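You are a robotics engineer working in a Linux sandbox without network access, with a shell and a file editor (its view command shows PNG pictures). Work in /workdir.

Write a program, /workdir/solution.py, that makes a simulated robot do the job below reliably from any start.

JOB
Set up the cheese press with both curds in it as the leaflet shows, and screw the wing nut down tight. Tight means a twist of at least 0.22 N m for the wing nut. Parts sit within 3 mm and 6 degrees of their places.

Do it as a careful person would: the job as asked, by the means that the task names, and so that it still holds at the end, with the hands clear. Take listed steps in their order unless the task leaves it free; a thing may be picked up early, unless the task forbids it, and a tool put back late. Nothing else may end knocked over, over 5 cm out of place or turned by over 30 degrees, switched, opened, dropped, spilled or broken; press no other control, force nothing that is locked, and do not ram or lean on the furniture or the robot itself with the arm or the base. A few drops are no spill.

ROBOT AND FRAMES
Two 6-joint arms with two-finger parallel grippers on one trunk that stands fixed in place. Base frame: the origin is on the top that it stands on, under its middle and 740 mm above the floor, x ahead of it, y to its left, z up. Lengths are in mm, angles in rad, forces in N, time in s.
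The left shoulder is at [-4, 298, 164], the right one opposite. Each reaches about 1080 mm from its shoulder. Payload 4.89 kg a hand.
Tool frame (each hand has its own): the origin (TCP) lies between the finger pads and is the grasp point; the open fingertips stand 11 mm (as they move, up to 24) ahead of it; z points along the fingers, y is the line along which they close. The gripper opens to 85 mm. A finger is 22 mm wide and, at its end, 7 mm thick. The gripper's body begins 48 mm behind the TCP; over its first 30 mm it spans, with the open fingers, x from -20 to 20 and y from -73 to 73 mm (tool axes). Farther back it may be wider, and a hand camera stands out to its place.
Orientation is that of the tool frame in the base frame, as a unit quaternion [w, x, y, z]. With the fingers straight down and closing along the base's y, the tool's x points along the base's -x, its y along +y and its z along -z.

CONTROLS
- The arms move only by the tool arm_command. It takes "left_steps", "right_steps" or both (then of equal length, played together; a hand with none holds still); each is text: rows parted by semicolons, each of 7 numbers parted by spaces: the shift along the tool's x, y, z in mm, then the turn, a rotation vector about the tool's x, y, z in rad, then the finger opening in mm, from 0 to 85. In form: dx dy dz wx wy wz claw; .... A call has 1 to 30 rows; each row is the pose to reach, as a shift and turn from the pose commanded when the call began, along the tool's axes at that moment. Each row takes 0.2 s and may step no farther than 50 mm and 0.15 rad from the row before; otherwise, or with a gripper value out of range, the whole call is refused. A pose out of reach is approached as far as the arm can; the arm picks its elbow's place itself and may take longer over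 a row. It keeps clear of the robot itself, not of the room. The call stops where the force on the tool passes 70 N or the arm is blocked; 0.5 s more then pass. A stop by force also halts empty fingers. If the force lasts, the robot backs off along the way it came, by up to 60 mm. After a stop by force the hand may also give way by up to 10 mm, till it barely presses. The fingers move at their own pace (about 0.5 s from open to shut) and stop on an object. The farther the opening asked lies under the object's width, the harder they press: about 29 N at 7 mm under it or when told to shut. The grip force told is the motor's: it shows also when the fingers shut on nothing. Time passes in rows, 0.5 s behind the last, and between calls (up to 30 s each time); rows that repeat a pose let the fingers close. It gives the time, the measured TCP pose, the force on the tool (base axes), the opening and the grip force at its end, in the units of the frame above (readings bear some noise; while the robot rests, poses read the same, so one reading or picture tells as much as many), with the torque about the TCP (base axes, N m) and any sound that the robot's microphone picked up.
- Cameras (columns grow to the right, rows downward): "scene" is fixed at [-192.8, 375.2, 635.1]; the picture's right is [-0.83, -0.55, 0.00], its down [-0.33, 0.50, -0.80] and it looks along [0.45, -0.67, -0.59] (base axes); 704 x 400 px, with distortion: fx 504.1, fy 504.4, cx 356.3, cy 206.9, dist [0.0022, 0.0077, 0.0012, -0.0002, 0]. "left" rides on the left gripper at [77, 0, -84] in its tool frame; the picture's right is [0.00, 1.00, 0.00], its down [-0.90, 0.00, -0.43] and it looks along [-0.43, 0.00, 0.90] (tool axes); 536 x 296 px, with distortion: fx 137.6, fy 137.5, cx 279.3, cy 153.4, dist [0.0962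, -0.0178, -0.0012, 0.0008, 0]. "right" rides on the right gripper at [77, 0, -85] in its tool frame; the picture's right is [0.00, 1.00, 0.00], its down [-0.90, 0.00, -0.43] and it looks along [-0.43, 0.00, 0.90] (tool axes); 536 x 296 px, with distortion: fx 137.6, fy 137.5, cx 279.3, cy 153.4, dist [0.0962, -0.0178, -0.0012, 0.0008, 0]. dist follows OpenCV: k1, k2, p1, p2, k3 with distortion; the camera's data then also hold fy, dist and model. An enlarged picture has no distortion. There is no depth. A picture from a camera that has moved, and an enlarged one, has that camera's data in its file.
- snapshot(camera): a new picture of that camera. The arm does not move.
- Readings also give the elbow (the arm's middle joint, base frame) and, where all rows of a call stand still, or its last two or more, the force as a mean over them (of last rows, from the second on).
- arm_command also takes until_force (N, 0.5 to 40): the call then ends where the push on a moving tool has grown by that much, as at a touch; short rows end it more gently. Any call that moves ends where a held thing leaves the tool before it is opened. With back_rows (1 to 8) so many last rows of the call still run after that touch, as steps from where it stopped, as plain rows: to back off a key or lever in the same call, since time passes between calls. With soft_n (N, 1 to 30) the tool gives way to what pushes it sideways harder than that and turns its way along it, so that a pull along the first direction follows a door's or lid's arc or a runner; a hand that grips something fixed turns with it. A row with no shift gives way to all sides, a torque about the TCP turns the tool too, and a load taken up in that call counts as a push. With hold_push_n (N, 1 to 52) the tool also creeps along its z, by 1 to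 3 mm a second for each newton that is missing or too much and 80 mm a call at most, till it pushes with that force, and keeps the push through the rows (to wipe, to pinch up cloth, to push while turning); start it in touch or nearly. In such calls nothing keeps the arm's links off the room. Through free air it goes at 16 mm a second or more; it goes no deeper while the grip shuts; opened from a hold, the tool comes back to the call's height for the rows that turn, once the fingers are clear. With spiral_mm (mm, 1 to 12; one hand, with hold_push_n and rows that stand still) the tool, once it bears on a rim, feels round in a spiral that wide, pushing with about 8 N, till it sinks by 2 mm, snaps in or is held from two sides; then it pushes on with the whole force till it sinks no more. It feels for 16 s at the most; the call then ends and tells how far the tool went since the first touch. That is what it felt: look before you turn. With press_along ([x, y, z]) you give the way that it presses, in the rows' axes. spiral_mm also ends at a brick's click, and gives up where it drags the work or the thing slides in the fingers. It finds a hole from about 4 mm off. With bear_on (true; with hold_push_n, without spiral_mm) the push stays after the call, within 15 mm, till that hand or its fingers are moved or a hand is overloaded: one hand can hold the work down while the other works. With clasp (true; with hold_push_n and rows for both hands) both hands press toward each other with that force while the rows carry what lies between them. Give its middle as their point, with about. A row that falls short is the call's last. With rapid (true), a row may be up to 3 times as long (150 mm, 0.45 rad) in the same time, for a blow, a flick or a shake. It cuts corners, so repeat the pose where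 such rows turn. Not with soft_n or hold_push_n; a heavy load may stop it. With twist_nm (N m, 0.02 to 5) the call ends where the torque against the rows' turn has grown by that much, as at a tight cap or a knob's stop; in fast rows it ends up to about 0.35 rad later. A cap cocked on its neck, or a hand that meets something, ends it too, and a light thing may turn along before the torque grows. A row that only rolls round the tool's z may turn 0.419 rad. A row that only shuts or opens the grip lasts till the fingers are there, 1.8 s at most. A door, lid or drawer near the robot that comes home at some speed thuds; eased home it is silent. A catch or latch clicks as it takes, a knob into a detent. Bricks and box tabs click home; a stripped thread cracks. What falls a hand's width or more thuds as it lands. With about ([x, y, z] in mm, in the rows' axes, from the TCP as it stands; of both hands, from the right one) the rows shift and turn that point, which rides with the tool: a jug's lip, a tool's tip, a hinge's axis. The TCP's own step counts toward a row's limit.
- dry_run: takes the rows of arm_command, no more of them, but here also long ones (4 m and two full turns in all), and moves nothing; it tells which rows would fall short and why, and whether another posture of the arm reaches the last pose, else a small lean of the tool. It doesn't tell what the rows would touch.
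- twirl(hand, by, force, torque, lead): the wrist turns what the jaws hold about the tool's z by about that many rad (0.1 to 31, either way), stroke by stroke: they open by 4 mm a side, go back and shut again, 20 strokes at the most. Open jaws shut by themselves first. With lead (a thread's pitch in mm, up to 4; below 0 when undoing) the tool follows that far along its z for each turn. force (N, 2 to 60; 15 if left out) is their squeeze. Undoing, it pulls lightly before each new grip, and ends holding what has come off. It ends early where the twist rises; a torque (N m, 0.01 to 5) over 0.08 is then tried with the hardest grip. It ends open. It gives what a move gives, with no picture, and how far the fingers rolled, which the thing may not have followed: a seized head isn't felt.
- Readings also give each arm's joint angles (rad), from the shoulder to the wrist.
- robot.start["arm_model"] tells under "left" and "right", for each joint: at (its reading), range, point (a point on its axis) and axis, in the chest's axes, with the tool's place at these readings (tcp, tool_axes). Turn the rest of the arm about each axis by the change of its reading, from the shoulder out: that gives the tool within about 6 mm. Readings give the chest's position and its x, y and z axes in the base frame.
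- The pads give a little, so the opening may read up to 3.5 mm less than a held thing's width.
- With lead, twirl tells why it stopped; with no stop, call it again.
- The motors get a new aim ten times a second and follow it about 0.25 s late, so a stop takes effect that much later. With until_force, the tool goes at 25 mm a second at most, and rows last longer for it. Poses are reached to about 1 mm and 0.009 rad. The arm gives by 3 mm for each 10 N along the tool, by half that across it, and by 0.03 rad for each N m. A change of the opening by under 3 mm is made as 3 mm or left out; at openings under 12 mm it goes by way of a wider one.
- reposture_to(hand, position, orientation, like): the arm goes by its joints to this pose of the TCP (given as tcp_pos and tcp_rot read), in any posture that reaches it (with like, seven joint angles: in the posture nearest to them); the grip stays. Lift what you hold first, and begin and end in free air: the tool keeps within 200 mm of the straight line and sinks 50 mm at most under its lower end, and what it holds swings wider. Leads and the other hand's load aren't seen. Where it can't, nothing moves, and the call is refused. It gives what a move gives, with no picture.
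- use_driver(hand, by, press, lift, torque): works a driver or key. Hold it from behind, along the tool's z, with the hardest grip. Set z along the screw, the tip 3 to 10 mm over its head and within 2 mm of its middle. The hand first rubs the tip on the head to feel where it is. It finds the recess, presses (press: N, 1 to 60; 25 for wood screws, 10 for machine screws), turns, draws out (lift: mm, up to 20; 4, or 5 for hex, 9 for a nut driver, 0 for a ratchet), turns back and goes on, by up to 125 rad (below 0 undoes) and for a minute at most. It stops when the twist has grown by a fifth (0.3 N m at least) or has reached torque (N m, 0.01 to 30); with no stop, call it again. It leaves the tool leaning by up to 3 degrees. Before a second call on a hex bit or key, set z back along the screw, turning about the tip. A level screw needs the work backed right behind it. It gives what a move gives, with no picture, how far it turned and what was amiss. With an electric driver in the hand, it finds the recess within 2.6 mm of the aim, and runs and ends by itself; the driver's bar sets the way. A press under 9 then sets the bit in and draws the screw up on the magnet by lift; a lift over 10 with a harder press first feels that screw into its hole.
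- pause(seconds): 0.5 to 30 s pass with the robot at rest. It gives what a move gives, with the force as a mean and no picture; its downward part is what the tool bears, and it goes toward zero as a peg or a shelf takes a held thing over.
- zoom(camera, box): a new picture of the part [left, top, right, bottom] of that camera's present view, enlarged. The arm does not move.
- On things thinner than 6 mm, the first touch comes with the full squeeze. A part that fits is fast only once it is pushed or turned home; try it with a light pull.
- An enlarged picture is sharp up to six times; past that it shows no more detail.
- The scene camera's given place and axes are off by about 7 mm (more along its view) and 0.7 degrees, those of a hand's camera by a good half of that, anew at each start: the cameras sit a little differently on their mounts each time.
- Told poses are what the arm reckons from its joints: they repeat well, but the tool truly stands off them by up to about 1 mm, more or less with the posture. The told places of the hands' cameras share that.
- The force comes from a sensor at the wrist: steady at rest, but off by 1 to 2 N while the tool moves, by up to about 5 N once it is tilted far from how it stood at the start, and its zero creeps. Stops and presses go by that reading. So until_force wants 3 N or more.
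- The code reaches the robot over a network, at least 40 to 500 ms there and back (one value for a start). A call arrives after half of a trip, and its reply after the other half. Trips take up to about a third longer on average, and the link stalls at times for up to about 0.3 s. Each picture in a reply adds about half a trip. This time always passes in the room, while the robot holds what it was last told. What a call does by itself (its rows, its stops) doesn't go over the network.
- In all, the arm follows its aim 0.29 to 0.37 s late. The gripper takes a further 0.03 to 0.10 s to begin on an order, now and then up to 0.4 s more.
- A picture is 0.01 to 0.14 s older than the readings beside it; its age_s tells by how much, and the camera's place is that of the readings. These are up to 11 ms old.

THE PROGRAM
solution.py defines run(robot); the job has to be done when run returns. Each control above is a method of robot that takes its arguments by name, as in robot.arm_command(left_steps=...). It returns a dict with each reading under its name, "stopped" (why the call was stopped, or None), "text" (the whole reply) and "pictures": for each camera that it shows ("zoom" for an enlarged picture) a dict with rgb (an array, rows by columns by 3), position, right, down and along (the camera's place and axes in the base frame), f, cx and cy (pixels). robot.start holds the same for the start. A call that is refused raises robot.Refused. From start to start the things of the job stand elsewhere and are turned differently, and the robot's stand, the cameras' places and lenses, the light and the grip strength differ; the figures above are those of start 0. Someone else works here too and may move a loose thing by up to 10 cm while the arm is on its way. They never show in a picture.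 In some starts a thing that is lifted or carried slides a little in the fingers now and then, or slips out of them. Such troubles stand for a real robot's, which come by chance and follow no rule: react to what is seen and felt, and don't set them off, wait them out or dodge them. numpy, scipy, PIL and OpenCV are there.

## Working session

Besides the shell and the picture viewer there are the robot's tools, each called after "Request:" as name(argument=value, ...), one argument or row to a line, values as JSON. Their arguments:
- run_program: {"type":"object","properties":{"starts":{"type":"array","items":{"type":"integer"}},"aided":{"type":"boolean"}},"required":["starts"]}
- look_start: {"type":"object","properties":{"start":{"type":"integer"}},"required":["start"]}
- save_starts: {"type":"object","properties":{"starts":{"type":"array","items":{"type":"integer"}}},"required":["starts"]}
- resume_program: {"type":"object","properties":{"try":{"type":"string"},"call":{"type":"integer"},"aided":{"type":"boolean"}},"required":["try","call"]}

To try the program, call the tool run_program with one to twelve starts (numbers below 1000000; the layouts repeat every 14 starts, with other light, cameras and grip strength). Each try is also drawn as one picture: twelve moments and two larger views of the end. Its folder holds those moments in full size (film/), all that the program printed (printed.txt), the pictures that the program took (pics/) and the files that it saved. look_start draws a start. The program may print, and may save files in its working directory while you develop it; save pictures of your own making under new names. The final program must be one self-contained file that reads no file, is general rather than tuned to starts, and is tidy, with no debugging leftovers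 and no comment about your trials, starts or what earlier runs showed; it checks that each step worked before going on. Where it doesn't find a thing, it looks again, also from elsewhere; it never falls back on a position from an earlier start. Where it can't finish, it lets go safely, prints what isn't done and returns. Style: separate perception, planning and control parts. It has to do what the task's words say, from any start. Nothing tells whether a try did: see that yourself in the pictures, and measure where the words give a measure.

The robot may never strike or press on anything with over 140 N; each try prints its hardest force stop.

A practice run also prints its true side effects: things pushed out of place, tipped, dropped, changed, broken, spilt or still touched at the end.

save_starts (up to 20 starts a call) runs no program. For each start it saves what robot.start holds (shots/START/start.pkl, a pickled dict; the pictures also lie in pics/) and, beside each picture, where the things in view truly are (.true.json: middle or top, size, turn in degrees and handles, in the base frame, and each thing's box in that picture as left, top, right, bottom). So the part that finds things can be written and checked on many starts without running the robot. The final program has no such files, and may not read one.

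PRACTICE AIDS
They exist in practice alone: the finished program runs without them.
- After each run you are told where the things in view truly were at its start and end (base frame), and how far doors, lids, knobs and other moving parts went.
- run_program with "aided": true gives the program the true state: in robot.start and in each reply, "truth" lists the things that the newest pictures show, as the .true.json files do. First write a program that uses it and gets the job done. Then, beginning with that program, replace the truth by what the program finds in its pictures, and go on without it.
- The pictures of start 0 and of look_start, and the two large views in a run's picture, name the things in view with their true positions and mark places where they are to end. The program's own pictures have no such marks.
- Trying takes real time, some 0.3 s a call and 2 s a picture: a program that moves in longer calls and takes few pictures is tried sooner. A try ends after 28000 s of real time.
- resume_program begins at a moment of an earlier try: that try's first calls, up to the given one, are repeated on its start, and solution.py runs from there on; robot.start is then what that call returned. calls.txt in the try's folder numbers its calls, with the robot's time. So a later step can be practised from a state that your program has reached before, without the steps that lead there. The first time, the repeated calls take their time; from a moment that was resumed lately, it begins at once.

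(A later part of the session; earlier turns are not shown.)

```bash
cd /workdir; ls; ls src dev runs; wc -l src/*
```

```text
dev
pics
runs
shots
solution.py
src
start0
dev:
__pycache__
a.png
b.png
ba0.py
c.png
cal004.npy
cover.py
geo.py
geo2.py
lay.py
lib0.py
mast.py
mk.py
mont.py
o_bar1.png
o_base1.png
o_base2.png
o_blk1.png
o_crd1.png
o_fol1.png
o_fol2.png
o_mld1.png
o_mld2.png
o_nut1.png
o_nut2.png
o_pan1.png
o_pan2.png
o_rod1.png
o_rod2.png
o_spr1.png
o_wash1.png
r1.png
r2.png
r3.png
r4.png
r5.png
r6.png
rec.py
rectify.py
scenes0.png
scenes1.png
scenes2.png
scenes3.png
sol.py
t1.py
t2.py
t3.py
viz.py

runs:
002_start1
003_start9
004_start9
005_start20
006_start14
006_start15
006_start18
006_start24
007_start23

src:
s0_geometry.py
s1a_fit.py
s2a_arm.py
s2b_plan.py
s3_control.py
  296 src/s0_geometry.py
  209 src/s1a_fit.py
   92 src/s2a_arm.py
  156 src/s2b_plan.py
  137 src/s3_control.py
  890 total
```

```bash
cd /workdir; cat src/s0_geometry.py src/s1a_fit.py
```

```text
"""Assemble the cheese press as its leaflet shows and screw the wing nut tight.

The right hand does the work and looks with its own camera; the left one stands aside.
Lengths are in mm and angles in rad. A pose is a 4 x 4 matrix in the base frame.

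    GEOMETRY    poses and the shapes of the kit and the hand
    PERCEPTION  finding the parts and fitting their outlines to pictures
    PLANNING    arm kinematics, clearances, grasps and paths
    CONTROL     moving, gripping, feeling and taking pictures
    THE JOB     the leaflet's steps, each with its check
"""
import functools
import itertools
from dataclasses import dataclass, field

import cv2
import numpy as np
from scipy import ndimage
from scipy.spatial import cKDTree
from scipy.spatial.transform import Rotation

# ======================================================================================
# GEOMETRY
# ======================================================================================

PI = np.pi
X, Y, Z = np.eye(3)


def shift(x=0.0, y=0.0, z=0.0):
    pose = np.eye(4)
    pose[:3, 3] = x, y, z
    return pose


def turn(rotation_vector):
    pose = np.eye(4)
    pose[:3, :3] = cv2.Rodrigues(np.array(rotation_vector, float))[0]
    return pose


def placed(position, yaw=0.0):
    return shift(*position) @ turn(Z * yaw)


def inverse(pose):
    result = np.eye(4)
    result[:3, :3] = pose[:3, :3].T
    result[:3, 3] = -pose[:3, :3].T @ pose[:3, 3]
    return result


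def apply(pose, points):
    return np.asarray(points, float) @ pose[:3, :3].T + pose[:3, 3]


def rotation_of(pose):
    return Rotation.from_matrix(pose[:3, :3]).as_rotvec()


def yaw_of(pose):
    return np.arctan2(pose[1, 0], pose[0, 0])


def lean_of(pose):
    """The angle between the pose's z and the vertical."""
    return np.arccos(np.clip(pose[2, 2], -1, 1))


def wrapped(angle, period=2 * PI):
    return (angle + period / 2) % period - period / 2


def length(vectors):
    return np.linalg.norm(vectors, axis=-1)


def unit(vectors):
    return vectors / (length(vectors)[..., None] + 1e-12)


def flat_gap(pose, other):
    return length(pose[:2, 3] - other[:2, 3])


def between(start, end, share):
    """The pose at that share of the straight way from start to end."""
    pose = start @ turn(rotation_of(inverse(start) @ end) * share)
    pose[:3, 3] = start[:3, 3] + share * (end[:3, 3] - start[:3, 3])
    return pose


def tool_down(position, heading, tilt=0.0):
    """A hand that points down, with its camera looking toward heading; tilt raises that look."""
    return placed(position, heading) @ turn(Y * (PI - tilt))


class Solid:
    """A union of boxes (x0, x1, y0, y1, z0, z1) and upright tubes (x, y, bore, radius, z0, z1)."""

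    def __init__(self, boxes=(), tubes=()):
        boxes = np.sort(np.array(boxes, float).reshape(-1, 3, 2), axis=2)
        self.low, self.high = boxes[..., 0], boxes[..., 1]
        self.tubes = np.array(tubes, float).reshape(-1, 6)
        around = [[(x - r, x + r), (y - r, y + r), (z0, z1)] for x, y, _, r, z0, z1 in self.tubes]
        self.corners = np.array([corner for box in [*boxes, *around] for corner in itertools.product(*box)])
        self.bounds = self.corners.min(axis=0), self.corners.max(axis=0)

    def distance(self, points):
        """How far each point lies outside; below zero inside."""
        points = points[:, None]
        over = np.maximum(self.low - points, points - self.high)
        x, y, bore, radius, z0, z1 = self.tubes.T
        radial = np.hypot(points[..., 0] - x, points[..., 1] - y)
        ring = np.stack([np.maximum(radial - radius, np.where(bore > 0, bore - radial, -radius)),
                         np.maximum(z0 - points[..., 2], points[..., 2] - z1)], axis=-1)
        gaps = [length(np.maximum(d, 0)) + np.minimum(d.max(axis=-1), 0) for d in (over, ring)]
        return np.hstack(gaps).min(axis=1)

    def hides(self, points, eye, grow):
        """Whether the solid, grown by that much, stands between each point and the eye."""
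        points = points[:, None]
        ray = eye - points + 1e-7
        a, b = (self.low - grow - points) / ray, (self.high + grow - points) / ray
        enter, leave = np.minimum(a, b).max(axis=-1), np.maximum(a, b).min(axis=-1)
        hidden = (np.maximum(enter, 0) < np.minimum(leave, 1)).any(axis=1)

        x, y, bore, radius, z0, z1 = self.tubes.T
        a, b = (z0 - grow - points[..., 2]) / ray[..., 2], (z1 + grow - points[..., 2]) / ray[..., 2]
        dx, dy = points[..., 0] - x, points[..., 1] - y
        square = ray[..., 0] ** 2 + ray[..., 1] ** 2
        nearest = -(dx * ray[..., 0] + dy * ray[..., 1]) / square
        miss = (dx ** 2 + dy ** 2) / square - nearest ** 2
        outer = np.sqrt(np.maximum((radius + grow) ** 2 / square - miss, 0))
        inner = np.sqrt(np.maximum(np.where(bore > 0, bore - grow, 0) ** 2 / square - miss, 0))
        enter = np.maximum(np.maximum(np.minimum(a, b), nearest - outer), 0)
        leave = np.minimum(np.minimum(np.maximum(a, b), nearest + outer), 1)
        through_bore = (nearest - inner <= enter) & (leave <= nearest + inner)
        return hidden | ((enter < leave) & ~through_bore).any(axis=1)

    def surface(self, spacing):
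        def span(a, b):
            return np.linspace(a, b, int(np.ceil((b - a) / spacing)) + 1)

        points = []
        for low, high in zip(self.low, self.high):
            grid = np.stack(np.meshgrid(*map(span, low, high)), axis=-1).reshape(-1, 3)
            points.append(grid[((grid == low) | (grid == high)).any(axis=1)])
        for x, y, bore, radius, z0, z1 in self.tubes:
            for r, z in itertools.product(span(bore, radius), span(z0, z1)):
                if r == radius or z in (z0, z1):
                    points.append(ring(r, z, x, y, count=int(2 * PI * r / spacing) + 3)[0])
        return np.vstack(points)


def ring(radius, z, x=0.0, y=0.0, count=None):
    """Points and tangents along a level circle."""
    angle = np.linspace(0, 2 * PI, count or int(np.clip(2.5 * radius, 24, 56)), endpoint=False)
    cos, sin, zero = np.cos(angle), np.sin(angle), np.zeros_like(angle)
    return np.c_[x + radius * cos, y + radius * sin, z + zero], np.c_[-sin, cos, zero]


def line(start, end, count=None):
    start, end = np.array(start, float), np.array(end, float)
    count = count or int(np.clip(1.6 * np.sqrt(length(end - start)), 3, 24))
    share = (np.arange(count)[:, None] + 0.5) / count
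    return start + share * (end - start), np.tile(unit(end - start), (count, 1))


def rectangle(half_x, half_y, z):
    corners = [(half_x, half_y, z), (-half_x, half_y, z), (-half_x, -half_y, z), (half_x, -half_y, z)]
    return [line(corners[k - 1], corners[k]) for k in range(4)]


def block(half_x, half_y, z0, z1):
    uprights = [line((sx * half_x, sy * half_y, z0), (sx * half_x, sy * half_y, z1))
                for sx in (-1, 1) for sy in (-1, 1)]
    return rectangle(half_x, half_y, z0) + rectangle(half_x, half_y, z1) + uprights


class Shape:
    """A part in its own frame: it stands on z = 0 and its long side lies along x.

    edges are its sharp edges, posts its upright cylinders (radius, z0, z1), whose outline depends
    on the eye. It looks the same again after a turn by period; 0 means that it is round.
    """

    def __init__(self, name, solid, edges, posts=(), period=0.0):
        self.name, self.solid, self.posts, self.period = name, solid, posts, period
        self.points = np.vstack([points for points, _ in edges])
        self.tangents = np.vstack([tangents for _, tangents in edges])
        self.cloud = solid.surface(5.0)
        self.height = self.cloud[:, 2].max()
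        self.radius = length(self.cloud[:, :2]).max()

    def outline(self, eye):
        """The edge points and their tangents that an eye at that place sees."""
        edges = [(self.points, self.tangents)]
        bearing, away = np.arctan2(eye[1], eye[0]), length(eye[:2])
        for radius, z0, z1 in self.posts:
            if away > 1.2 * radius:
                for side in bearing + np.array([-1, 1]) * np.arccos(radius / away):
                    x, y = radius * np.cos(side), radius * np.sin(side)
                    edges.append(line((x, y, z0), (x, y, z1), int(3 * np.sqrt(z1 - z0))))
        points, tangents = (np.vstack(column) for column in zip(*edges))
        seen = ~self.solid.hides(points, eye, -0.12)
        return points[seen], tangents[seen]


def wing_edges():
    profile = [(9, 2.2), (15.3, 5), (21.8, 13.5), (21.2, 19.5), (18.5, 22), (13, 22), (9, 13)]
    return [line((end * x0, side, z0), (end * x1, side, z1))
            for end in (-1, 1) for side in (-2.4, 2.4)
            for (x0, z0), (x1, z1) in zip(profile, profile[1:])]


BOARD_TOP, ROD_TOP, ROD_RADIUS = 22.0, 180.0, 4.0
PAN_FLOOR, MOULD_FLOOR, SEAT_OFFSET, FOLLOWER_SHOULDER = 2.5, 3.0, 52.0, 44.0

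PRESS = Shape("press base",
              Solid([(-110, 110, -55, 55, 0, BOARD_TOP), (-70, 70, 43, 51, BOARD_TOP, 28),
                     (-70, 70, -51, -43, BOARD_TOP, 28)], [(0, 0, 0, ROD_RADIUS, BOARD_TOP, ROD_TOP - 1)]),
              block(110, 55, 0, BOARD_TOP) + [ring(3.05, ROD_TOP)]
              + [line((-70, y, 28), (70, y, 28)) for y in (-51, -43, 43, 51)],
              [(ROD_RADIUS, BOARD_TOP + 8, ROD_TOP - 2)], PI)
ROD_END = Shape("rod", Solid(tubes=[(0, 0, 0, ROD_RADIUS, -40, -1.8), (0, 0, 0, 3.05, -2, 0)]),
                [ring(3.05, 0, count=32), ring(ROD_RADIUS, -1.8, count=32)], [(ROD_RADIUS, -40, -2)])
PAN = Shape("whey pan",
            Solid([(-94, 94, -42, 42, 0, PAN_FLOOR), (-94, 94, 40, 42, 0, 16), (-94, 94, -42, -40, 0, 16),
                   (92, 94, -42, 42, 0, 16), (-94, -92, -42, 42, 0, 16)],
                  [(side * SEAT_OFFSET, 0, 34.5, 36.5, 0, 8) for side in (-1, 1)]),
            block(94, 42, 0, 16) + rectangle(92, 40, 16) + [ring(4.75, PAN_FLOOR, count=32)]
            + [ring(radius, 8, side * SEAT_OFFSET, count=32) for side in (-1, 1) for radius in (34.5, 36.5)],
            period=PI)
MOULD = Shape("cheese mould", Solid(tubes=[(0, 0, 29.5, 32.5, 0, 62), (0, 0, 0, 32.5, 0, MOULD_FLOOR)]),
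              [ring(32.5, 62), ring(29.5, 62), ring(32.5, 0)], [(32.5, 0, 62)])
CURD = Shape("curd", Solid(tubes=[(0, 0, 0, 27.4, 4, 38), (0, 0, 0, 24.4, 0, 42)]),
             [ring(24.4, 42), ring(27.4, 38), ring(27.4, 4), ring(24.4, 0)], [(27.4, 4, 38)])
FOLLOWER = Shape("follower",
                 Solid(tubes=[(0, 0, 0, 28.5, 0, 10), (0, 0, 0, 11, 10, FOLLOWER_SHOULDER),
                              (0, 0, 0, 3.9, FOLLOWER_SHOULDER, 51), (0, 0, 0, 2.3, 51, 54)]),
                 [ring(28.5, 0), ring(28.5, 10), ring(11, 10), ring(11, FOLLOWER_SHOULDER), ring(2.3, 54, count=10)],
                 [(11, 10, FOLLOWER_SHOULDER), (3.9, FOLLOWER_SHOULDER, 50)])
BAR = Shape("crossbar", Solid([(-80, 80, -15, 15, 0, 16)]),
            block(80, 15, 0, 16) + [ring(4.7, 16)] + [ring(5.3, 16, side * SEAT_OFFSET) for side in (-1, 1)],
            period=PI)
SPRING = Shape("spring", Solid(tubes=[(0, 0, 6.2, 9.4, 1, 29)]),
               [ring(9.4, 29), ring(6.2, 29), ring(9.4, 1), ring(6.2, 1)], [(9.4, 1, 29)])
WASHER = Shape("washer", Solid(tubes=[(0, 0, 4.5, 14, 0, 4)]), [ring(14, 4, count=48), ring(4.5, 4), ring(14, 0)])
NUT = Shape("wing nut",
            Solid([(end * x0, end * x1, -2.3, 2.3, z0, z1) for end in (-1, 1)
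                   for x0, x1, z0, z1 in ((8, 15, 5, 13), (13, 21, 13, 21.7), (10.5, 18, 9, 17))],
                  [(0, 0, 4.2, 9, 0, 11)]),
            [ring(9, 11, count=36), ring(4.2, 11), ring(9, 0)] + wing_edges(), [(9, 0, 11)], PI)
PEG_BLOCK = Shape("peg block", Solid([(-50, 50, -22, 22, 0, 8)]), block(50, 22, 0, 8), period=PI)

OPEN = 85.0


def finger_reach(opening):
    """How far the fingertips stand ahead of the TCP: they swing on links as they close."""
    return np.sqrt(57.15 ** 2 - (opening / 2 - 4.9) ** 2) - 32.3


@functools.lru_cache(maxsize=None)
def gripper(opening):
    """The fingertips and the rest of the hand with its camera, as two solids in the tool frame."""
    half, tip = opening / 2, finger_reach(opening)

    def pairs(*finger):
        return [(-x, x, side * max(half + y0, 0), side * min(half + y1, 73), z0, z1)
                for side in (-1, 1) for x, y0, y1, z0, z1 in finger]

    tips = pairs((11, 0, 7, tip - 38, tip), (7.5, 7, 13, tip - 40, tip - 6))
    links = pairs((15, 0, 16, tip - 50, tip - 38), (15, 0, 33, tip - 62, tip - 44), (20, -8, 42, -62, tip - 61))
    body = [(-20, 20, -73, 73, -100, -52), (-59, -30, -20, 20, -125, -82),
            (62, 102, -20, 20, -122, -82), (30, 70, -12, 12, -125, -104)]
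    return Solid(tips), Solid(links + body, [(0, 0, 0, 39, -160, -98)])


@dataclass(eq=False)
class Part:
    shape: Shape
    pose: np.ndarray

    @property
    def middle(self):
        return apply(self.pose, Z * self.shape.height / 2)

    @property
    def cloud(self):
        return apply(self.pose, self.shape.cloud)

    @property
    def screen(self):
        return self.shape.solid, self.pose


# ======================================================================================
# PERCEPTION
# ======================================================================================

def camera_pose(picture):
    """The camera's pose as the robot tells it."""
    u, _, v = np.linalg.svd(np.array([picture[key] for key in ("right", "down", "along")]).T)
    pose = shift(*picture["position"])
    pose[:3, :3] = u @ v
    return pose


@dataclass
class Mount:
    """How the camera truly sits, relative to its told pose."""
    error: np.ndarray = field(default_factory=lambda: np.eye(4))


class View:
    """A picture without distortion, with what is known to stand in its way: (solid, pose) pairs."""

    def __init__(self, picture, mount, screens=(), links=None):
        self.rgb, self.told, self.mount = picture["rgb"], camera_pose(picture), mount
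        self.focal, self.centre = picture["f"], np.array([picture["cx"], picture["cy"]]) - 0.5
        self.screens, self.links = list(screens), links
        smooth = cv2.GaussianBlur(self.rgb.astype(np.float32), (0, 0), 0.9)
        channels = smooth @ np.array([[0.4, 0.4, 0.4], [1, -1, 0], [0.35, 0.35, -0.7]], np.float32).T
        level = cv2.GaussianBlur(channels[..., 0], (0, 0), 5)[..., None] + 30
        self.slopes = [cv2.Sobel(channels, -1, dx, 1 - dx) / (8 * level) for dx in (1, 0)]
        self.grain = float(np.percentile(np.hypot(*map(length, self.slopes)), 35))

    @property
    def camera(self):
        return self.told @ self.mount.error

    @property
    def eye(self):
        return self.camera[:3, 3]

    def project(self, points):
        local = apply(inverse(self.camera), points)
        return local[..., :2] / np.maximum(local[..., 2:], 1) * self.focal + self.centre

    def rays(self, pixels):
        flat = (np.asarray(pixels, float) - self.centre) / self.focal
        return np.concatenate([flat, np.ones_like(flat[..., :1])], axis=-1) @ self.camera[:3, :3].T

    def ground(self, pixels, z=0.0):
        """Where the pixels' rays meet the level z."""
        rays = self.rays(pixels)
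        return self.eye + rays * (z - self.eye[2]) / np.minimum(rays[..., 2:], -0.05)

    def frames(self, points):
        pixels = self.project(points)
        return ((pixels > 2) & (pixels < np.array(self.rgb.shape[1::-1]) - 3)).all(axis=-1)

    def sees(self, points, screens=()):
        return self.frames(points) & ~hidden(points, self.eye, [*self.screens, *screens])

    def edges(self, pixels, normals, reach):
        """Offsets (px) and weights of the clearest edges that cross each normal."""
        steps = np.arange(-reach, reach + 0.1, 0.5)
        grid = (pixels[:, None] + steps[:, None] * normals[:, None]).astype(np.float32)
        dx, dy = (cv2.remap(slope, grid[..., 0], grid[..., 1], cv2.INTER_CUBIC) for slope in self.slopes)
        nx, ny = normals.T[..., None, None]
        across, along = length(dx * nx + dy * ny), length(dy * nx - dx * ny)
        before, middle, after = across[:, :-2], across[:, 1:-1], across[:, 2:]
        clear = np.maximum(middle - 1.5 * along[:, 1:-1] - self.grain, 0)
        weight = np.where((middle > before) & (middle >= after), clear / (clear + 0.006 + self.grain), 0)
        offset = steps[1:-1] + 0.25 * (after - before) / np.maximum(2 * middle - before - after, 1e-9)
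        best = np.argsort(-weight, axis=1)[:, :8]
        return np.take_along_axis(offset, best, 1).clip(-reach, reach), np.take_along_axis(weight, best, 1)


def hidden(points, eye, screens, grow=1.0):
    """Which points lie behind one of the (solid, pose) pairs."""
    result = np.zeros(len(points), bool)
    for solid, pose in screens:
        back = inverse(pose)
        result |= solid.hides(apply(back, points), apply(back, eye), grow)
    return result


class Trace:
    """A shape's outline in a view and the edges found near it, measured in mm across the line of sight."""

    def __init__(self, shape, pose, view, screens, reach):
        points, tangents = shape.outline(apply(inverse(pose), view.eye))
        points, tangents = apply(pose, points), tangents @ pose[:3, :3].T
        seen = view.sees(points, screens)
        self.points, tangents = points[seen], tangents[seen]
        if not seen.any():
            return
        camera = view.camera
        pixels = view.project(self.points)
        normals = unit(view.project(self.points + 0.1 * tangents) - pixels) @ np.array([[0, 1], [-1, 0]])
        self.pixel = apply(inverse(camera), self.points)[:, 2] / view.focal
        recede = -(normals * (pixels - view.centre)).sum(axis=1) / view.focal
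        self.gradient = np.c_[normals, recede] @ camera[:3, :3].T
        offsets, self.weights = view.edges(pixels, normals, int(np.clip(reach / self.pixel.min(), 5, 90)))
        self.offsets = offsets * self.pixel[:, None]

    def jacobian(self, frame):
        """How the outline moves with shifts along the frame's axes and turns about them."""
        return np.hstack([self.gradient @ frame[:3, :3],
                          np.cross(self.points - frame[:3, 3], self.gradient) @ frame[:3, :3]])


class Evidence:
    """Several traces as one problem, linear in the unknowns."""

    def __init__(self, traces, jacobians):
        self.jacobian = np.vstack(jacobians)
        self.offsets, self.weights = (np.vstack([getattr(t, key) for t in traces]) for key in ("offsets", "weights"))
        self.sigma = np.hypot(0.9 * np.concatenate([t.pixel for t in traces]), 0.15)

    def agreement(self, change, widen=1.0):
        misses = self.offsets - (self.jacobian @ change)[:, None]
        return self.weights * np.exp(-0.5 * (misses / (widen * self.sigma[:, None])) ** 2)

    def search(self, slack):
        """The best change within the slack, by a swarm that draws together."""
        random = np.random.default_rng(0)
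        rows = np.arange(len(self.sigma))
        scatter = length(self.jacobian * slack)
        bins = np.linspace(-4, 4, 241)
        swarm = random.normal(size=(2500, len(slack))) * 1.2
        for spread in (0.3, 0.2, 0.13, 0.08, 0.05, 0.03, 0.02):
            width = np.hypot(self.sigma, 0.7 * spread * scatter)
            span = scatter + self.sigma
            misses = self.offsets[:, None] - (bins * span[:, None])[..., None]
            table = (self.weights[:, None] * np.exp(-0.5 * (misses / width[:, None, None]) ** 2)).max(axis=2)
            cells = np.rint(((swarm * slack) @ self.jacobian.T / span + 4) * 30).astype(int).clip(0, 240)
            score = table[rows, cells].mean(axis=1) - 0.004 * (swarm ** 2).sum(axis=1)
            best = swarm[np.argsort(-score)[:30]]
            swarm = np.vstack([best, np.repeat(best, 25, axis=0) + random.normal(size=(750, len(slack))) * spread])
        return best[0] * slack

    def settle(self, slack, done):
        """The change that brings the outline onto its nearest edges; done is the change made so far."""
        change = np.zeros(len(slack))
        scaled = self.jacobian * slack
        for widen in (2.0, 1.6, 1.3, 1.0, 1.0):
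            agreement = self.agreement(change, widen)
            nearest = agreement.argmax(axis=1)[:, None]
            weight = np.take_along_axis(agreement, nearest, 1)[:, 0] / self.sigma ** 2 / 3
            target = np.take_along_axis(self.offsets, nearest, 1)[:, 0]
            change = slack * np.linalg.solve(scaled.T * weight @ scaled + np.eye(len(slack)),
                                             scaled.T * weight @ target - done / np.maximum(slack, 1e-9))
        return change


def nudged(pose, frame, change):
    return frame @ shift(*change[:3]) @ turn(change[3:]) @ inverse(frame) @ pose


def fit(shape, pose, views, slack, frame=None, screens=()):
    """Fit a shape's outline to the views, starting at pose.

    slack tells how far it may shift along and turn about the axes of frame (by default the base's
    axes at the part's middle). Returns the pose and the share of the outline that lies on edges.
    """
    slack, done = np.array(slack, float), np.zeros(6)
    if frame is None:
        frame = shift(*apply(pose, Z * shape.height / 2))
    wide = 3 * (length(slack[:3]) + length(slack[3:]) * shape.radius / 2)
    for reach in (wide, 2.0, 1.0, 1.0):
        traces = [t for t in (Trace(shape, pose, view, screens, reach) for view in views) if len(t.points)]
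        if sum(len(t.points) for t in traces) < 20:
            return pose, 0.0
        evidence = Evidence(traces, [t.jacobian(frame) for t in traces])
        change = evidence.search(slack) if reach is wide else evidence.settle(slack, done)
        pose, done = nudged(pose, frame, change), done + change
    return pose, float(evidence.agreement(change, 1.3).max(axis=1).mean())


def calibrate(mount, views, things, pull=6):
    """Correct the camera's mount so that things on the table, (shape, pose) pairs, fit in all views at once."""
    slack = np.concatenate([[3, 3, 3, 0.006, 0.006, 0.006], *[[5, 5, 0.4, 0, 0, 0.05]] * len(things)])
    poses, done = [pose for _, pose in things], np.zeros(len(slack))
    for round_ in range(pull):
        traces, jacobians = [], []
        for view, (k, (shape, _)) in itertools.product(views, enumerate(things)):
            others = [(things[j][0].solid, poses[j]) for j in range(len(things)) if j != k]
            seen = poses[k]
            if round_ < 2:
                seen, quality = fit(shape, seen, [view], np.array([3, 3, 2, 0, 0, 0.015]) / (1 + round_), None, others)
                if quality < 0.3:
                    continue
            trace = Trace(shape, seen, view, others, 1.5)
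            if len(trace.points) < 20:
                continue
            jacobian = np.zeros((len(trace.points), len(slack)))
            jacobian[:, :6] = -trace.jacobian(view.camera)
            jacobian[:, 6 * k + 6:6 * k + 12] = trace.jacobian(shift(*poses[k][:3, 3]))
            if round_ < 2:
                moved = trace.points - apply(poses[k] @ inverse(seen), trace.points)
                trace.offsets = np.tile((moved * trace.gradient).sum(axis=1)[:, None], trace.offsets.shape[1])
                trace.pixel = trace.pixel + 2.0 / (1 + 2 * round_)
            traces.append(trace)
            jacobians.append(jacobian)
        evidence = Evidence(traces, jacobians)
        change = evidence.settle(slack, done)
        done += change
        mount.error = mount.error @ shift(*change[:3]) @ turn(change[3:6])
        poses = [nudged(pose, shift(*pose[:3, 3]), change[6 * k + 6:6 * k + 12]) for k, pose in enumerate(poses)]
    return poses, float(evidence.agreement(change, 1.3).max(axis=1).mean())
```

```bash
cd /workdir; cat src/s2a_arm.py src/s2b_plan.py src/s3_control.py
```

```text
# ======================================================================================
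# PLANNING
# ======================================================================================

# The mast between the arms, as capsules: two end points and a radius.
MAST = np.array([(0, 0, 0, 0, 0, 60, 52), (-70, 0, 108, 66, 0, 108, 28), (5, 0, 105, -170, 0, 890, 22)], float)


def capsule_distance(points, capsules):
    """How far each point lies outside the nearest capsule."""
    start, axis = capsules[:, :3], capsules[:, 3:6] - capsules[:, :3]
    offset = points[:, None] - start
    share = np.clip((offset * axis).sum(axis=-1) / (axis * axis).sum(axis=-1), 0, 1)
    return (length(offset - share[..., None] * axis) - capsules[:, 6]).min(axis=1)


def beads(capsules, spacing=25.0):
    """Centres and radii of balls that fill the capsules."""
    centres = [np.linspace(c[:3], c[3:6], int(length(c[3:6] - c[:3]) / spacing) + 2) for c in capsules]
    return np.vstack(centres), np.concatenate([np.full(len(p), c[6]) for p, c in zip(centres, capsules)])


class Arm:
    """Kinematics of one arm with the elbow up and the wrist reaching outward."""

    def __init__(self, start, hand):
        chain = start["arm_model"][hand]
        joints = np.array(chain["point"])[[0, 1, 3, 4, 5, 6]]
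        self.limits = np.array(chain["range"])[[0, 1, 3, 4, 5, 6]]
        self.mirror = np.diag([1.0, 1.0 if hand == "right" else -1.0, 1.0, 1.0])
        self.foot = joints[0] + start["chest position"]
        across = np.array(chain["axis"][1])
        reach = [length(np.cross(b - a, across)) for a, b in zip(joints[1:3], joints[2:4])]
        self.upper, self.fore = reach
        self.side = abs((joints[4] - joints[0]) @ across)
        self.knuckle = abs((joints[5] - joints[4]) @ chain["axis"][5])
        self.hand = abs((chain["tcp"] - joints[4]) @ chain["axis"][6])

    def frames(self, joints):
        """Poses of the shoulder, the elbow, the two wrist joints and the tool."""
        swing, lift, bend, pitch, roll, twist = joints
        shoulder = turn(Z * swing)
        elbow = shoulder @ turn(Y * lift) @ shift(z=self.upper)
        wrist = elbow @ turn(Y * bend) @ shift(z=self.fore) @ turn(-Y * pitch)
        centre = wrist @ shift(self.knuckle, self.side)
        tool = centre @ turn(X * (PI / 2 - roll)) @ turn(Y * PI) @ turn(Z * twist) @ shift(z=self.hand)
        return [shift(*self.foot) @ self.mirror @ frame @ self.mirror
                for frame in (shoulder, elbow, wrist, centre, tool)]

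    def tool(self, joints):
        return self.frames(joints)[-1]

    def solve(self, tool):
        """The joint angles for a tool pose, or None where it isn't reached with some room to spare."""
        tool = self.mirror @ shift(*-self.foot) @ tool @ self.mirror
        centre = tool[:3, 3] - self.hand * tool[:3, 2]
        if length(centre[:2]) < self.side + 20:
            return None
        swing = np.arctan2(centre[1], centre[0]) - np.arcsin(self.side / length(centre[:2]))
        tool = turn(-Z * swing) @ tool
        approach = tool[:3, 2]
        dip = np.arctan2(-approach[0], -approach[2])
        roll = np.arccos(np.clip(approach[1], -1, 1))
        twist = yaw_of(inverse(turn(Y * dip) @ turn(X * (PI / 2 - roll)) @ turn(Y * PI)) @ tool)
        wrist = tool[:3, 3] - self.hand * approach - self.knuckle * turn(Y * dip)[:3, 0]
        cosine = (wrist[0] ** 2 + wrist[2] ** 2 - self.upper ** 2 - self.fore ** 2) / (2 * self.upper * self.fore)
        if abs(cosine) > 0.97:
            return None
        bend = np.arccos(cosine)
        lift = np.arctan2(wrist[0], wrist[2]) - np.arctan2(self.fore * np.sin(bend), self.upper + self.fore * cosine)
        joints = np.array([swing, lift, bend, lift + bend - dip, roll, twist])
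        inside = (joints > self.limits[:, 0] + 0.04) & (joints < self.limits[:, 1] - 0.04)
        return joints if inside.all() and 0.35 < roll < PI - 0.35 else None

    def capsules(self, joints):
        """The links: the first four up to the elbow, the last three the wrist."""
        shoulder, elbow, wrist, centre, tool = self.frames(joints)
        inward = Y * self.mirror[1, 1]

        def link(frame, start, other, end, radius):
            return [*apply(frame, start), *apply(other, end), radius]

        return np.array([link(shoulder, -150 * Z, shoulder, 20 * Z, 62),
                         link(shoulder, 38 * inward, shoulder, 158 * inward, 60),
                         link(shoulder, 138 * inward, elbow, 138 * inward, 50),
                         link(elbow, 27 * inward, elbow, 147 * inward, 55),
                         link(elbow, 7 * inward, wrist, 7 * inward, 38),
                         link(wrist, -13 * inward, wrist, 127 * inward, 40),
                         link(wrist, self.side * inward - 10 * X, centre, 10 * X, 40),
                         link(tool, -(self.hand + 20) * Z, tool, -165 * Z, 40)])


CAMERA = shift(77, 0, -84.5) @ turn(-Y * np.arcsin(0.43)) @ turn(Z * PI / 2)   # roughly, in the tool frame
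HAND_SKIN = gripper(OPEN)[1].surface(25.0)
LOW = 45.0   # up to this height the pictures overstate what lies about


class Space:
    """Tells how much room the right arm has among a set of things."""

    def __init__(self, arm, fixtures, solid_points, low_points):
        self.arm, self.fixtures, self.solid, self.low = arm, fixtures, solid_points, low_points
        self.tall = solid_points[solid_points[:, 2] > 70][::3]

    def spare(self, tool, opening, load=None):
        """The room beyond the least that is allowed: all but the last entry have to be above zero.

        load is a held part, with its pose in the tool frame. The last entry is for low clutter.
        """
        joints = self.arm.solve(tool)
        if joints is None:
            return np.full(8, -100.0)
        back, (tips, body) = inverse(tool), gripper(round(opening))

        def gap(solid, points, frame=back):
            local = apply(frame, points)
            low, high = solid.bounds
            local = local[((local > low - 30) & (local < high + 30)).all(axis=1)]
            return min(solid.distance(local).min(initial=30), 30)

        links, skin = self.arm.capsules(joints), apply(tool, HAND_SKIN)
        centres, radii = beads(links[4:])
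        wrist = radii >= 40
        own = min(capsule_distance(skin, links[:3]).min(),
                  (capsule_distance(centres[wrist], links[:3]) - radii[wrist]).min())
        every, every_radii = beads(links[2:], 40)
        fixed = min(capsule_distance(skin, self.fixtures).min(),
                    (capsule_distance(every, self.fixtures) - every_radii).min())
        reach = min(capsule_distance(self.tall, links[4:]).min(initial=99), (centres[:, 2] - radii).min() - LOW)
        floor = min(apply(tool, tips.corners)[:, 2].min() + 1.5 * length(tool[:2, 2]) - 0.7, skin[:, 2].min() - 8)
        carried, low = 30.0, min(gap(tips, self.low), gap(body, self.low))
        if load:
            pose, cloud = tool @ load.pose, apply(tool, load.cloud[::7])
            carried = min(gap(load.shape.solid, self.solid, inverse(pose)), cloud[:, 2].min(),
                          capsule_distance(cloud, np.vstack([links[:3], self.fixtures])).min())
            low = min(low, gap(load.shape.solid, self.low, inverse(pose)))
        return np.array([gap(tips, self.solid) - 0.8, gap(body, self.solid) - 4.5, floor, reach - 12,
                         own - 33, fixed - 15, carried, low])

    def discomfort(self, tools, opening):
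        """A cost for standing at all these poses; infinite where one of them isn't allowed."""
        cost = 0.0
        for tool in tools:
            spare = self.spare(tool, opening)
            if spare[:-1].min() < 0:
                return np.inf
            cost = max(cost, np.exp(-spare / 10).clip(0, 3).sum() + 0.03 * self.arm.solve(tool)[5] ** 2)
        return cost

    def route(self, start, goal, opening, load=None):
        """Legs from start to goal, each a list of poses, no higher than they need to be; None if there is no way."""
        ends = [self.spare(tool, opening, load) for tool in (start, goal)]
        need = np.minimum(np.minimum(*ends) - 1, [18, 18, 18, 10, 0, 10, 18, 18])

        def raised(tool, height):
            return shift(z=max(height - tool[2, 3], 0)) @ tool

        def sweep(a, b):
            first, last = self.arm.solve(a), self.arm.solve(b)
            if first is None or last is None:
                return None
            count = int(max(length(a[:3, 3] - b[:3, 3]) / 25, abs(last - first).max() / 0.15)) + 1
            if count <= 5 and length(rotation_of(inverse(a) @ b)) < 0.5:
                return [between(a, b, k / count) for k in range(1, count + 1)]
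            return [self.arm.tool(first + (last - first) * k / count) for k in range(1, count)] + [b]

        def rise(a, b):
            count = int(length(a[:3, 3] - b[:3, 3]) / 25) + 1
            return [between(a, b, k / count) for k in range(1, count + 1)]

        def outward(tool, height):
            position = self.arm.foot * [1, 1, 0] + unit((tool[:3, 3] - self.arm.foot) * [1, 1, 0]) * 400
            return shift(*(position + Z * height - tool[:3, 3])) @ tool

        lowest = min(start[2, 3], goal[2, 3])
        heights = np.arange(lowest, max(lowest + 1, 430), 30)
        for detour, height in itertools.product((False, True), heights):
            a, b = raised(start, height), raised(goal, height)
            if detour:
                a, b = (outward(tool, tool[2, 3]) if length((tool[:3, 3] - self.arm.foot)[:2]) < 400
                        or length(tool[:2, 3]) < 250 else tool for tool in (a, b))
            legs = [sweep(a, b), rise(start, a), rise(b, goal)]
            if legs[0] and all((self.spare(tool, opening, load) >= need).all() for leg in legs for tool in leg):
                return [legs[1], legs[0], legs[2]]
        return None


@dataclass
class Hold:
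    """A way to hold a part: the point between the pads, and how far the fingertips reach past it."""
    width: float
    opening: float
    point: tuple
    bite: float
    cost: float = 0.0

    def tool(self, tilt, spin=0.0):
        """The tool's pose in the part's frame."""
        return turn(Z * spin) @ tool_down(self.point, 0, tilt) @ shift(z=self.bite - finger_reach(self.width))


HOLDS = {
    PAN: [Hold(2, 16, (x, y, 12.5), 3.6, cost) for x, cost in ((30, 0), (-30, 1)) for y in (-41, 41)],
    MOULD: [Hold(65, OPEN, (0, 0, 52), 10)],
    CURD: [Hold(55, 76, (0, 0, 35), 5), Hold(55, 76, (0, 0, 24), 8, 6)],
    FOLLOWER: [Hold(22, 44, (0, 0, 34), 10)],
    BAR: [Hold(30, 52, (x, 0, 9), 6, cost) for x, cost in ((0, 0), (28, 1), (-28, 2))],
    SPRING: [Hold(19, 40, (0, 0, 18), 8), Hold(19, 40, (0, 0, 18), 3, 1), Hold(19, 40, (0, 0, 15), 0, 2)],
    WASHER: [Hold(28, 46, (0, 0, 2), 3.5), Hold(28, 46, (0, 0, 2), 1.1, 1)],
    NUT: [Hold(18, 36, (0, 0, 6), 4), Hold(18, 36, (0, 0, 9), 2, 1)],
}
TILTS = (0.0, 0.25, -0.25, 0.45, -0.45, 0.65, -0.65, 0.8, -0.8, -0.95)
STANDOFF = 60.0


def spins(shape):
    return np.arange(0, 2 * PI - 0.01, shape.period or PI / 12)


def backed(tool, distance):
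    return tool @ shift(z=-distance)


def ways_to_take(space, part, hold, tilt):
    """Tool poses that take the part with that hold, the roomiest first, each with its cost."""
    if min(solid.distance(apply(inverse(hold.tool(tilt)), part.shape.cloud)).min()
           for solid in gripper(round(hold.opening))) < 1:
        return []
    ways = []
    for spin in spins(part.shape):
        tool = part.pose @ hold.tool(tilt, spin)
        if abs(tool[2, 1]) < 0.25 and tool[2, 2] < -0.5:
            cost = space.discomfort([tool, backed(tool, STANDOFF)], hold.opening)
            ways.append((cost + 2 * (1 + tool[2, 2]) + 3 * abs(tool[2, 1]), tool))
    return sorted((way for way in ways if np.isfinite(way[0])), key=lambda way: way[0])


def best_way_to_set(space, shape, target, grasp, opening, rise):
    """The target turned about its axis such that the hand has most room all the way down, with the cost."""
    best = np.inf, None
    for spin in spins(shape):
        tool = target @ turn(Z * spin) @ grasp
        cost = space.discomfort([tool, shift(z=rise / 2) @ tool, shift(z=rise) @ tool, backed(tool, 35)], opening)
        if cost < best[0]:
            best = cost, target @ turn(Z * spin)
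    return best


# ======================================================================================
# CONTROL
# ======================================================================================

class Trouble(Exception):
    """A step did not go as it should; it may be tried again."""


class Slipped(Trouble):
    """The held part left the fingers."""


def paced(start, leg, step):
    """Poses along the leg, at most step mm apart, that begin and end gently."""
    path = [start, *leg]
    sizes = [max(length(b[:3, 3] - a[:3, 3]) / step, length(rotation_of(inverse(a) @ b)) / 0.13, 1e-6)
             for a, b in zip(path, path[1:])]
    marks = np.r_[0, np.cumsum(sizes)]
    if marks[-1] < 0.005:
        return []
    strides = np.r_[0.5, np.ones(int(np.ceil(marks[-1])) - 1), 0.5] if step > 5 else np.ones(int(np.ceil(marks[-1])))
    poses = []
    for mark in np.cumsum(strides) / strides.sum() * marks[-1]:
        k = min(np.searchsorted(marks, mark), len(sizes))
        poses.append(between(path[k - 1], path[k], (mark - marks[k - 1]) / sizes[k - 1]))
    return poses


class Hand:
    """One of the robot's hands: its last readings and its motions."""

    def __init__(self, robot, side):
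        self.robot, self.side = robot, side
        self.lens = robot.start["pictures"][side]
        self.note(robot.start)
        self.opening = min(self.width, OPEN)
        self.holding = False
        self.camera = inverse(self.pose) @ camera_pose(self.lens)

    def note(self, reply):
        def reading(name):
            return np.array(reply[f"{self.side}_{name}"], float)

        w, x, y, z = reading("tcp_rot")
        self.pose = shift(*reading("tcp_pos")) @ turn(Rotation.from_quat([x, y, z, w]).as_rotvec())
        self.joints = reading("joint angles")[[0, 1, 3, 4, 5, 6]]
        self.width, self.squeeze = float(reading("grip_width")), float(reading("grip_force"))
        self.force, self.torque = reading("force"), reading("wrist_torque")

    def rows(self, poses):
        steps = [inverse(self.pose) @ pose for pose in poses]
        text = ";".join(" ".join(f"{v:.4f}" for v in (*s[:3, 3], *rotation_of(s), self.opening)) for s in steps)
        return {f"{self.side}_steps": text}

    def can_reach(self, poses):
        return "would fall short" not in self.robot.dry_run(**self.rows(poses))["text"]

    def play(self, poses, **options):
        """Run through the poses, a row each. Returns why the robot stopped early, or None."""
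        while poses:
            swept = np.cumsum([length(rotation_of(inverse(a) @ b)) for a, b in zip([self.pose, *poses], poses)])
            count = int(np.clip((swept < 3.0).sum(), 1, 30))
            reply = self.robot.arm_command(**self.rows(poses[:count]), **options)
            self.note(reply)
            if self.holding and self.lost(reply):
                self.holding = False
                raise Slipped("the part slipped out of the fingers")
            if reply["stopped"]:
                return reply["stopped"]
            poses = poses[count:]
            if poses and length(poses[0][:3, 3] - self.pose[:3, 3]) > 49:
                return "the arm fell short"
        return None

    def lost(self, reply):
        return "left the" in (reply["stopped"] or "") or self.width < self.holding - 3.5

    def move(self, *legs, step=40.0):
        """Move through free air along the legs and come to rest."""
        poses = []
        for leg in legs:
            poses += paced(poses[-1] if poses else self.pose, leg, step)
        goal = legs[-1][-1]
        stop = self.play([*poses, goal, goal])
        if stop or length(self.pose[:3, 3] - goal[:3, 3]) > 4:
            raise Trouble(f"the arm did not get through ({stop or 'it fell short'})")

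    def align(self, goal):
        """Get to a pose close by exactly."""
        for _ in range(3):
            self.move([goal], step=15.0)
            miss = inverse(self.pose) @ goal
            if length(miss[:3, 3]) < 0.2 and length(rotation_of(miss)) < 0.004:
                break

    def feel(self, goal, speed, force=4.0):
        """Go toward the goal at that speed (mm/s) until something is touched. True if it was."""
        return bool(self.play([*paced(self.pose, [goal], speed * 0.2), goal], until_force=force))

    def set_fingers(self, opening):
        self.opening = float(np.clip(opening, 0, OPEN))
        self.play([self.pose, self.pose])

    def grip(self, width):
        """Close on a thing of that width. True if it is held."""
        self.set_fingers(width - 8)
        if width - 3.6 < self.width < width + 2.5 and self.width > self.opening + 0.8 and self.squeeze > 8:
            self.holding = self.width
        return bool(self.holding)

    def release(self, opening):
        self.holding = False
        self.set_fingers(opening)

    def rest(self, seconds=0.5):
        self.note(self.robot.pause(seconds=seconds))

    def picture(self, points=None):
        """An enlarged picture that shows these points; without them, all that lies clear of the fingers."""
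        height, width = self.lens["rgb"].shape[:2]
        centre = np.array([self.lens["cx"], self.lens["cy"]])
        if points is None:
            box = [centre[0] - 0.27 * width, 0, centre[0] + 0.27 * width, 0.54 * height]
        else:
            local = apply(inverse(self.pose @ self.camera), points)
            flat = (local[:, :2] / np.maximum(local[:, 2:], 10)).clip(-1.8, 1.8)
            square = (flat ** 2).sum(axis=1, keepdims=True).clip(0, 3.5)
            k1, k2 = self.lens["dist"][:2]
            pixels = centre + self.lens["f"] * flat * (1 + k1 * square + k2 * square ** 2)
            low, high = pixels.min(axis=0), pixels.max(axis=0)
            size = np.array([width, height])
            half = size / 2 * np.clip(((high - low + 12) / size).max(), 1 / 6, 1)
            middle = np.clip((low + high) / 2, half, size - half)
            box = [*(middle - half), *(middle + half)]
        return self.robot.zoom(camera=self.side, box=[int(round(v)) for v in box])["pictures"]["zoom"]
```

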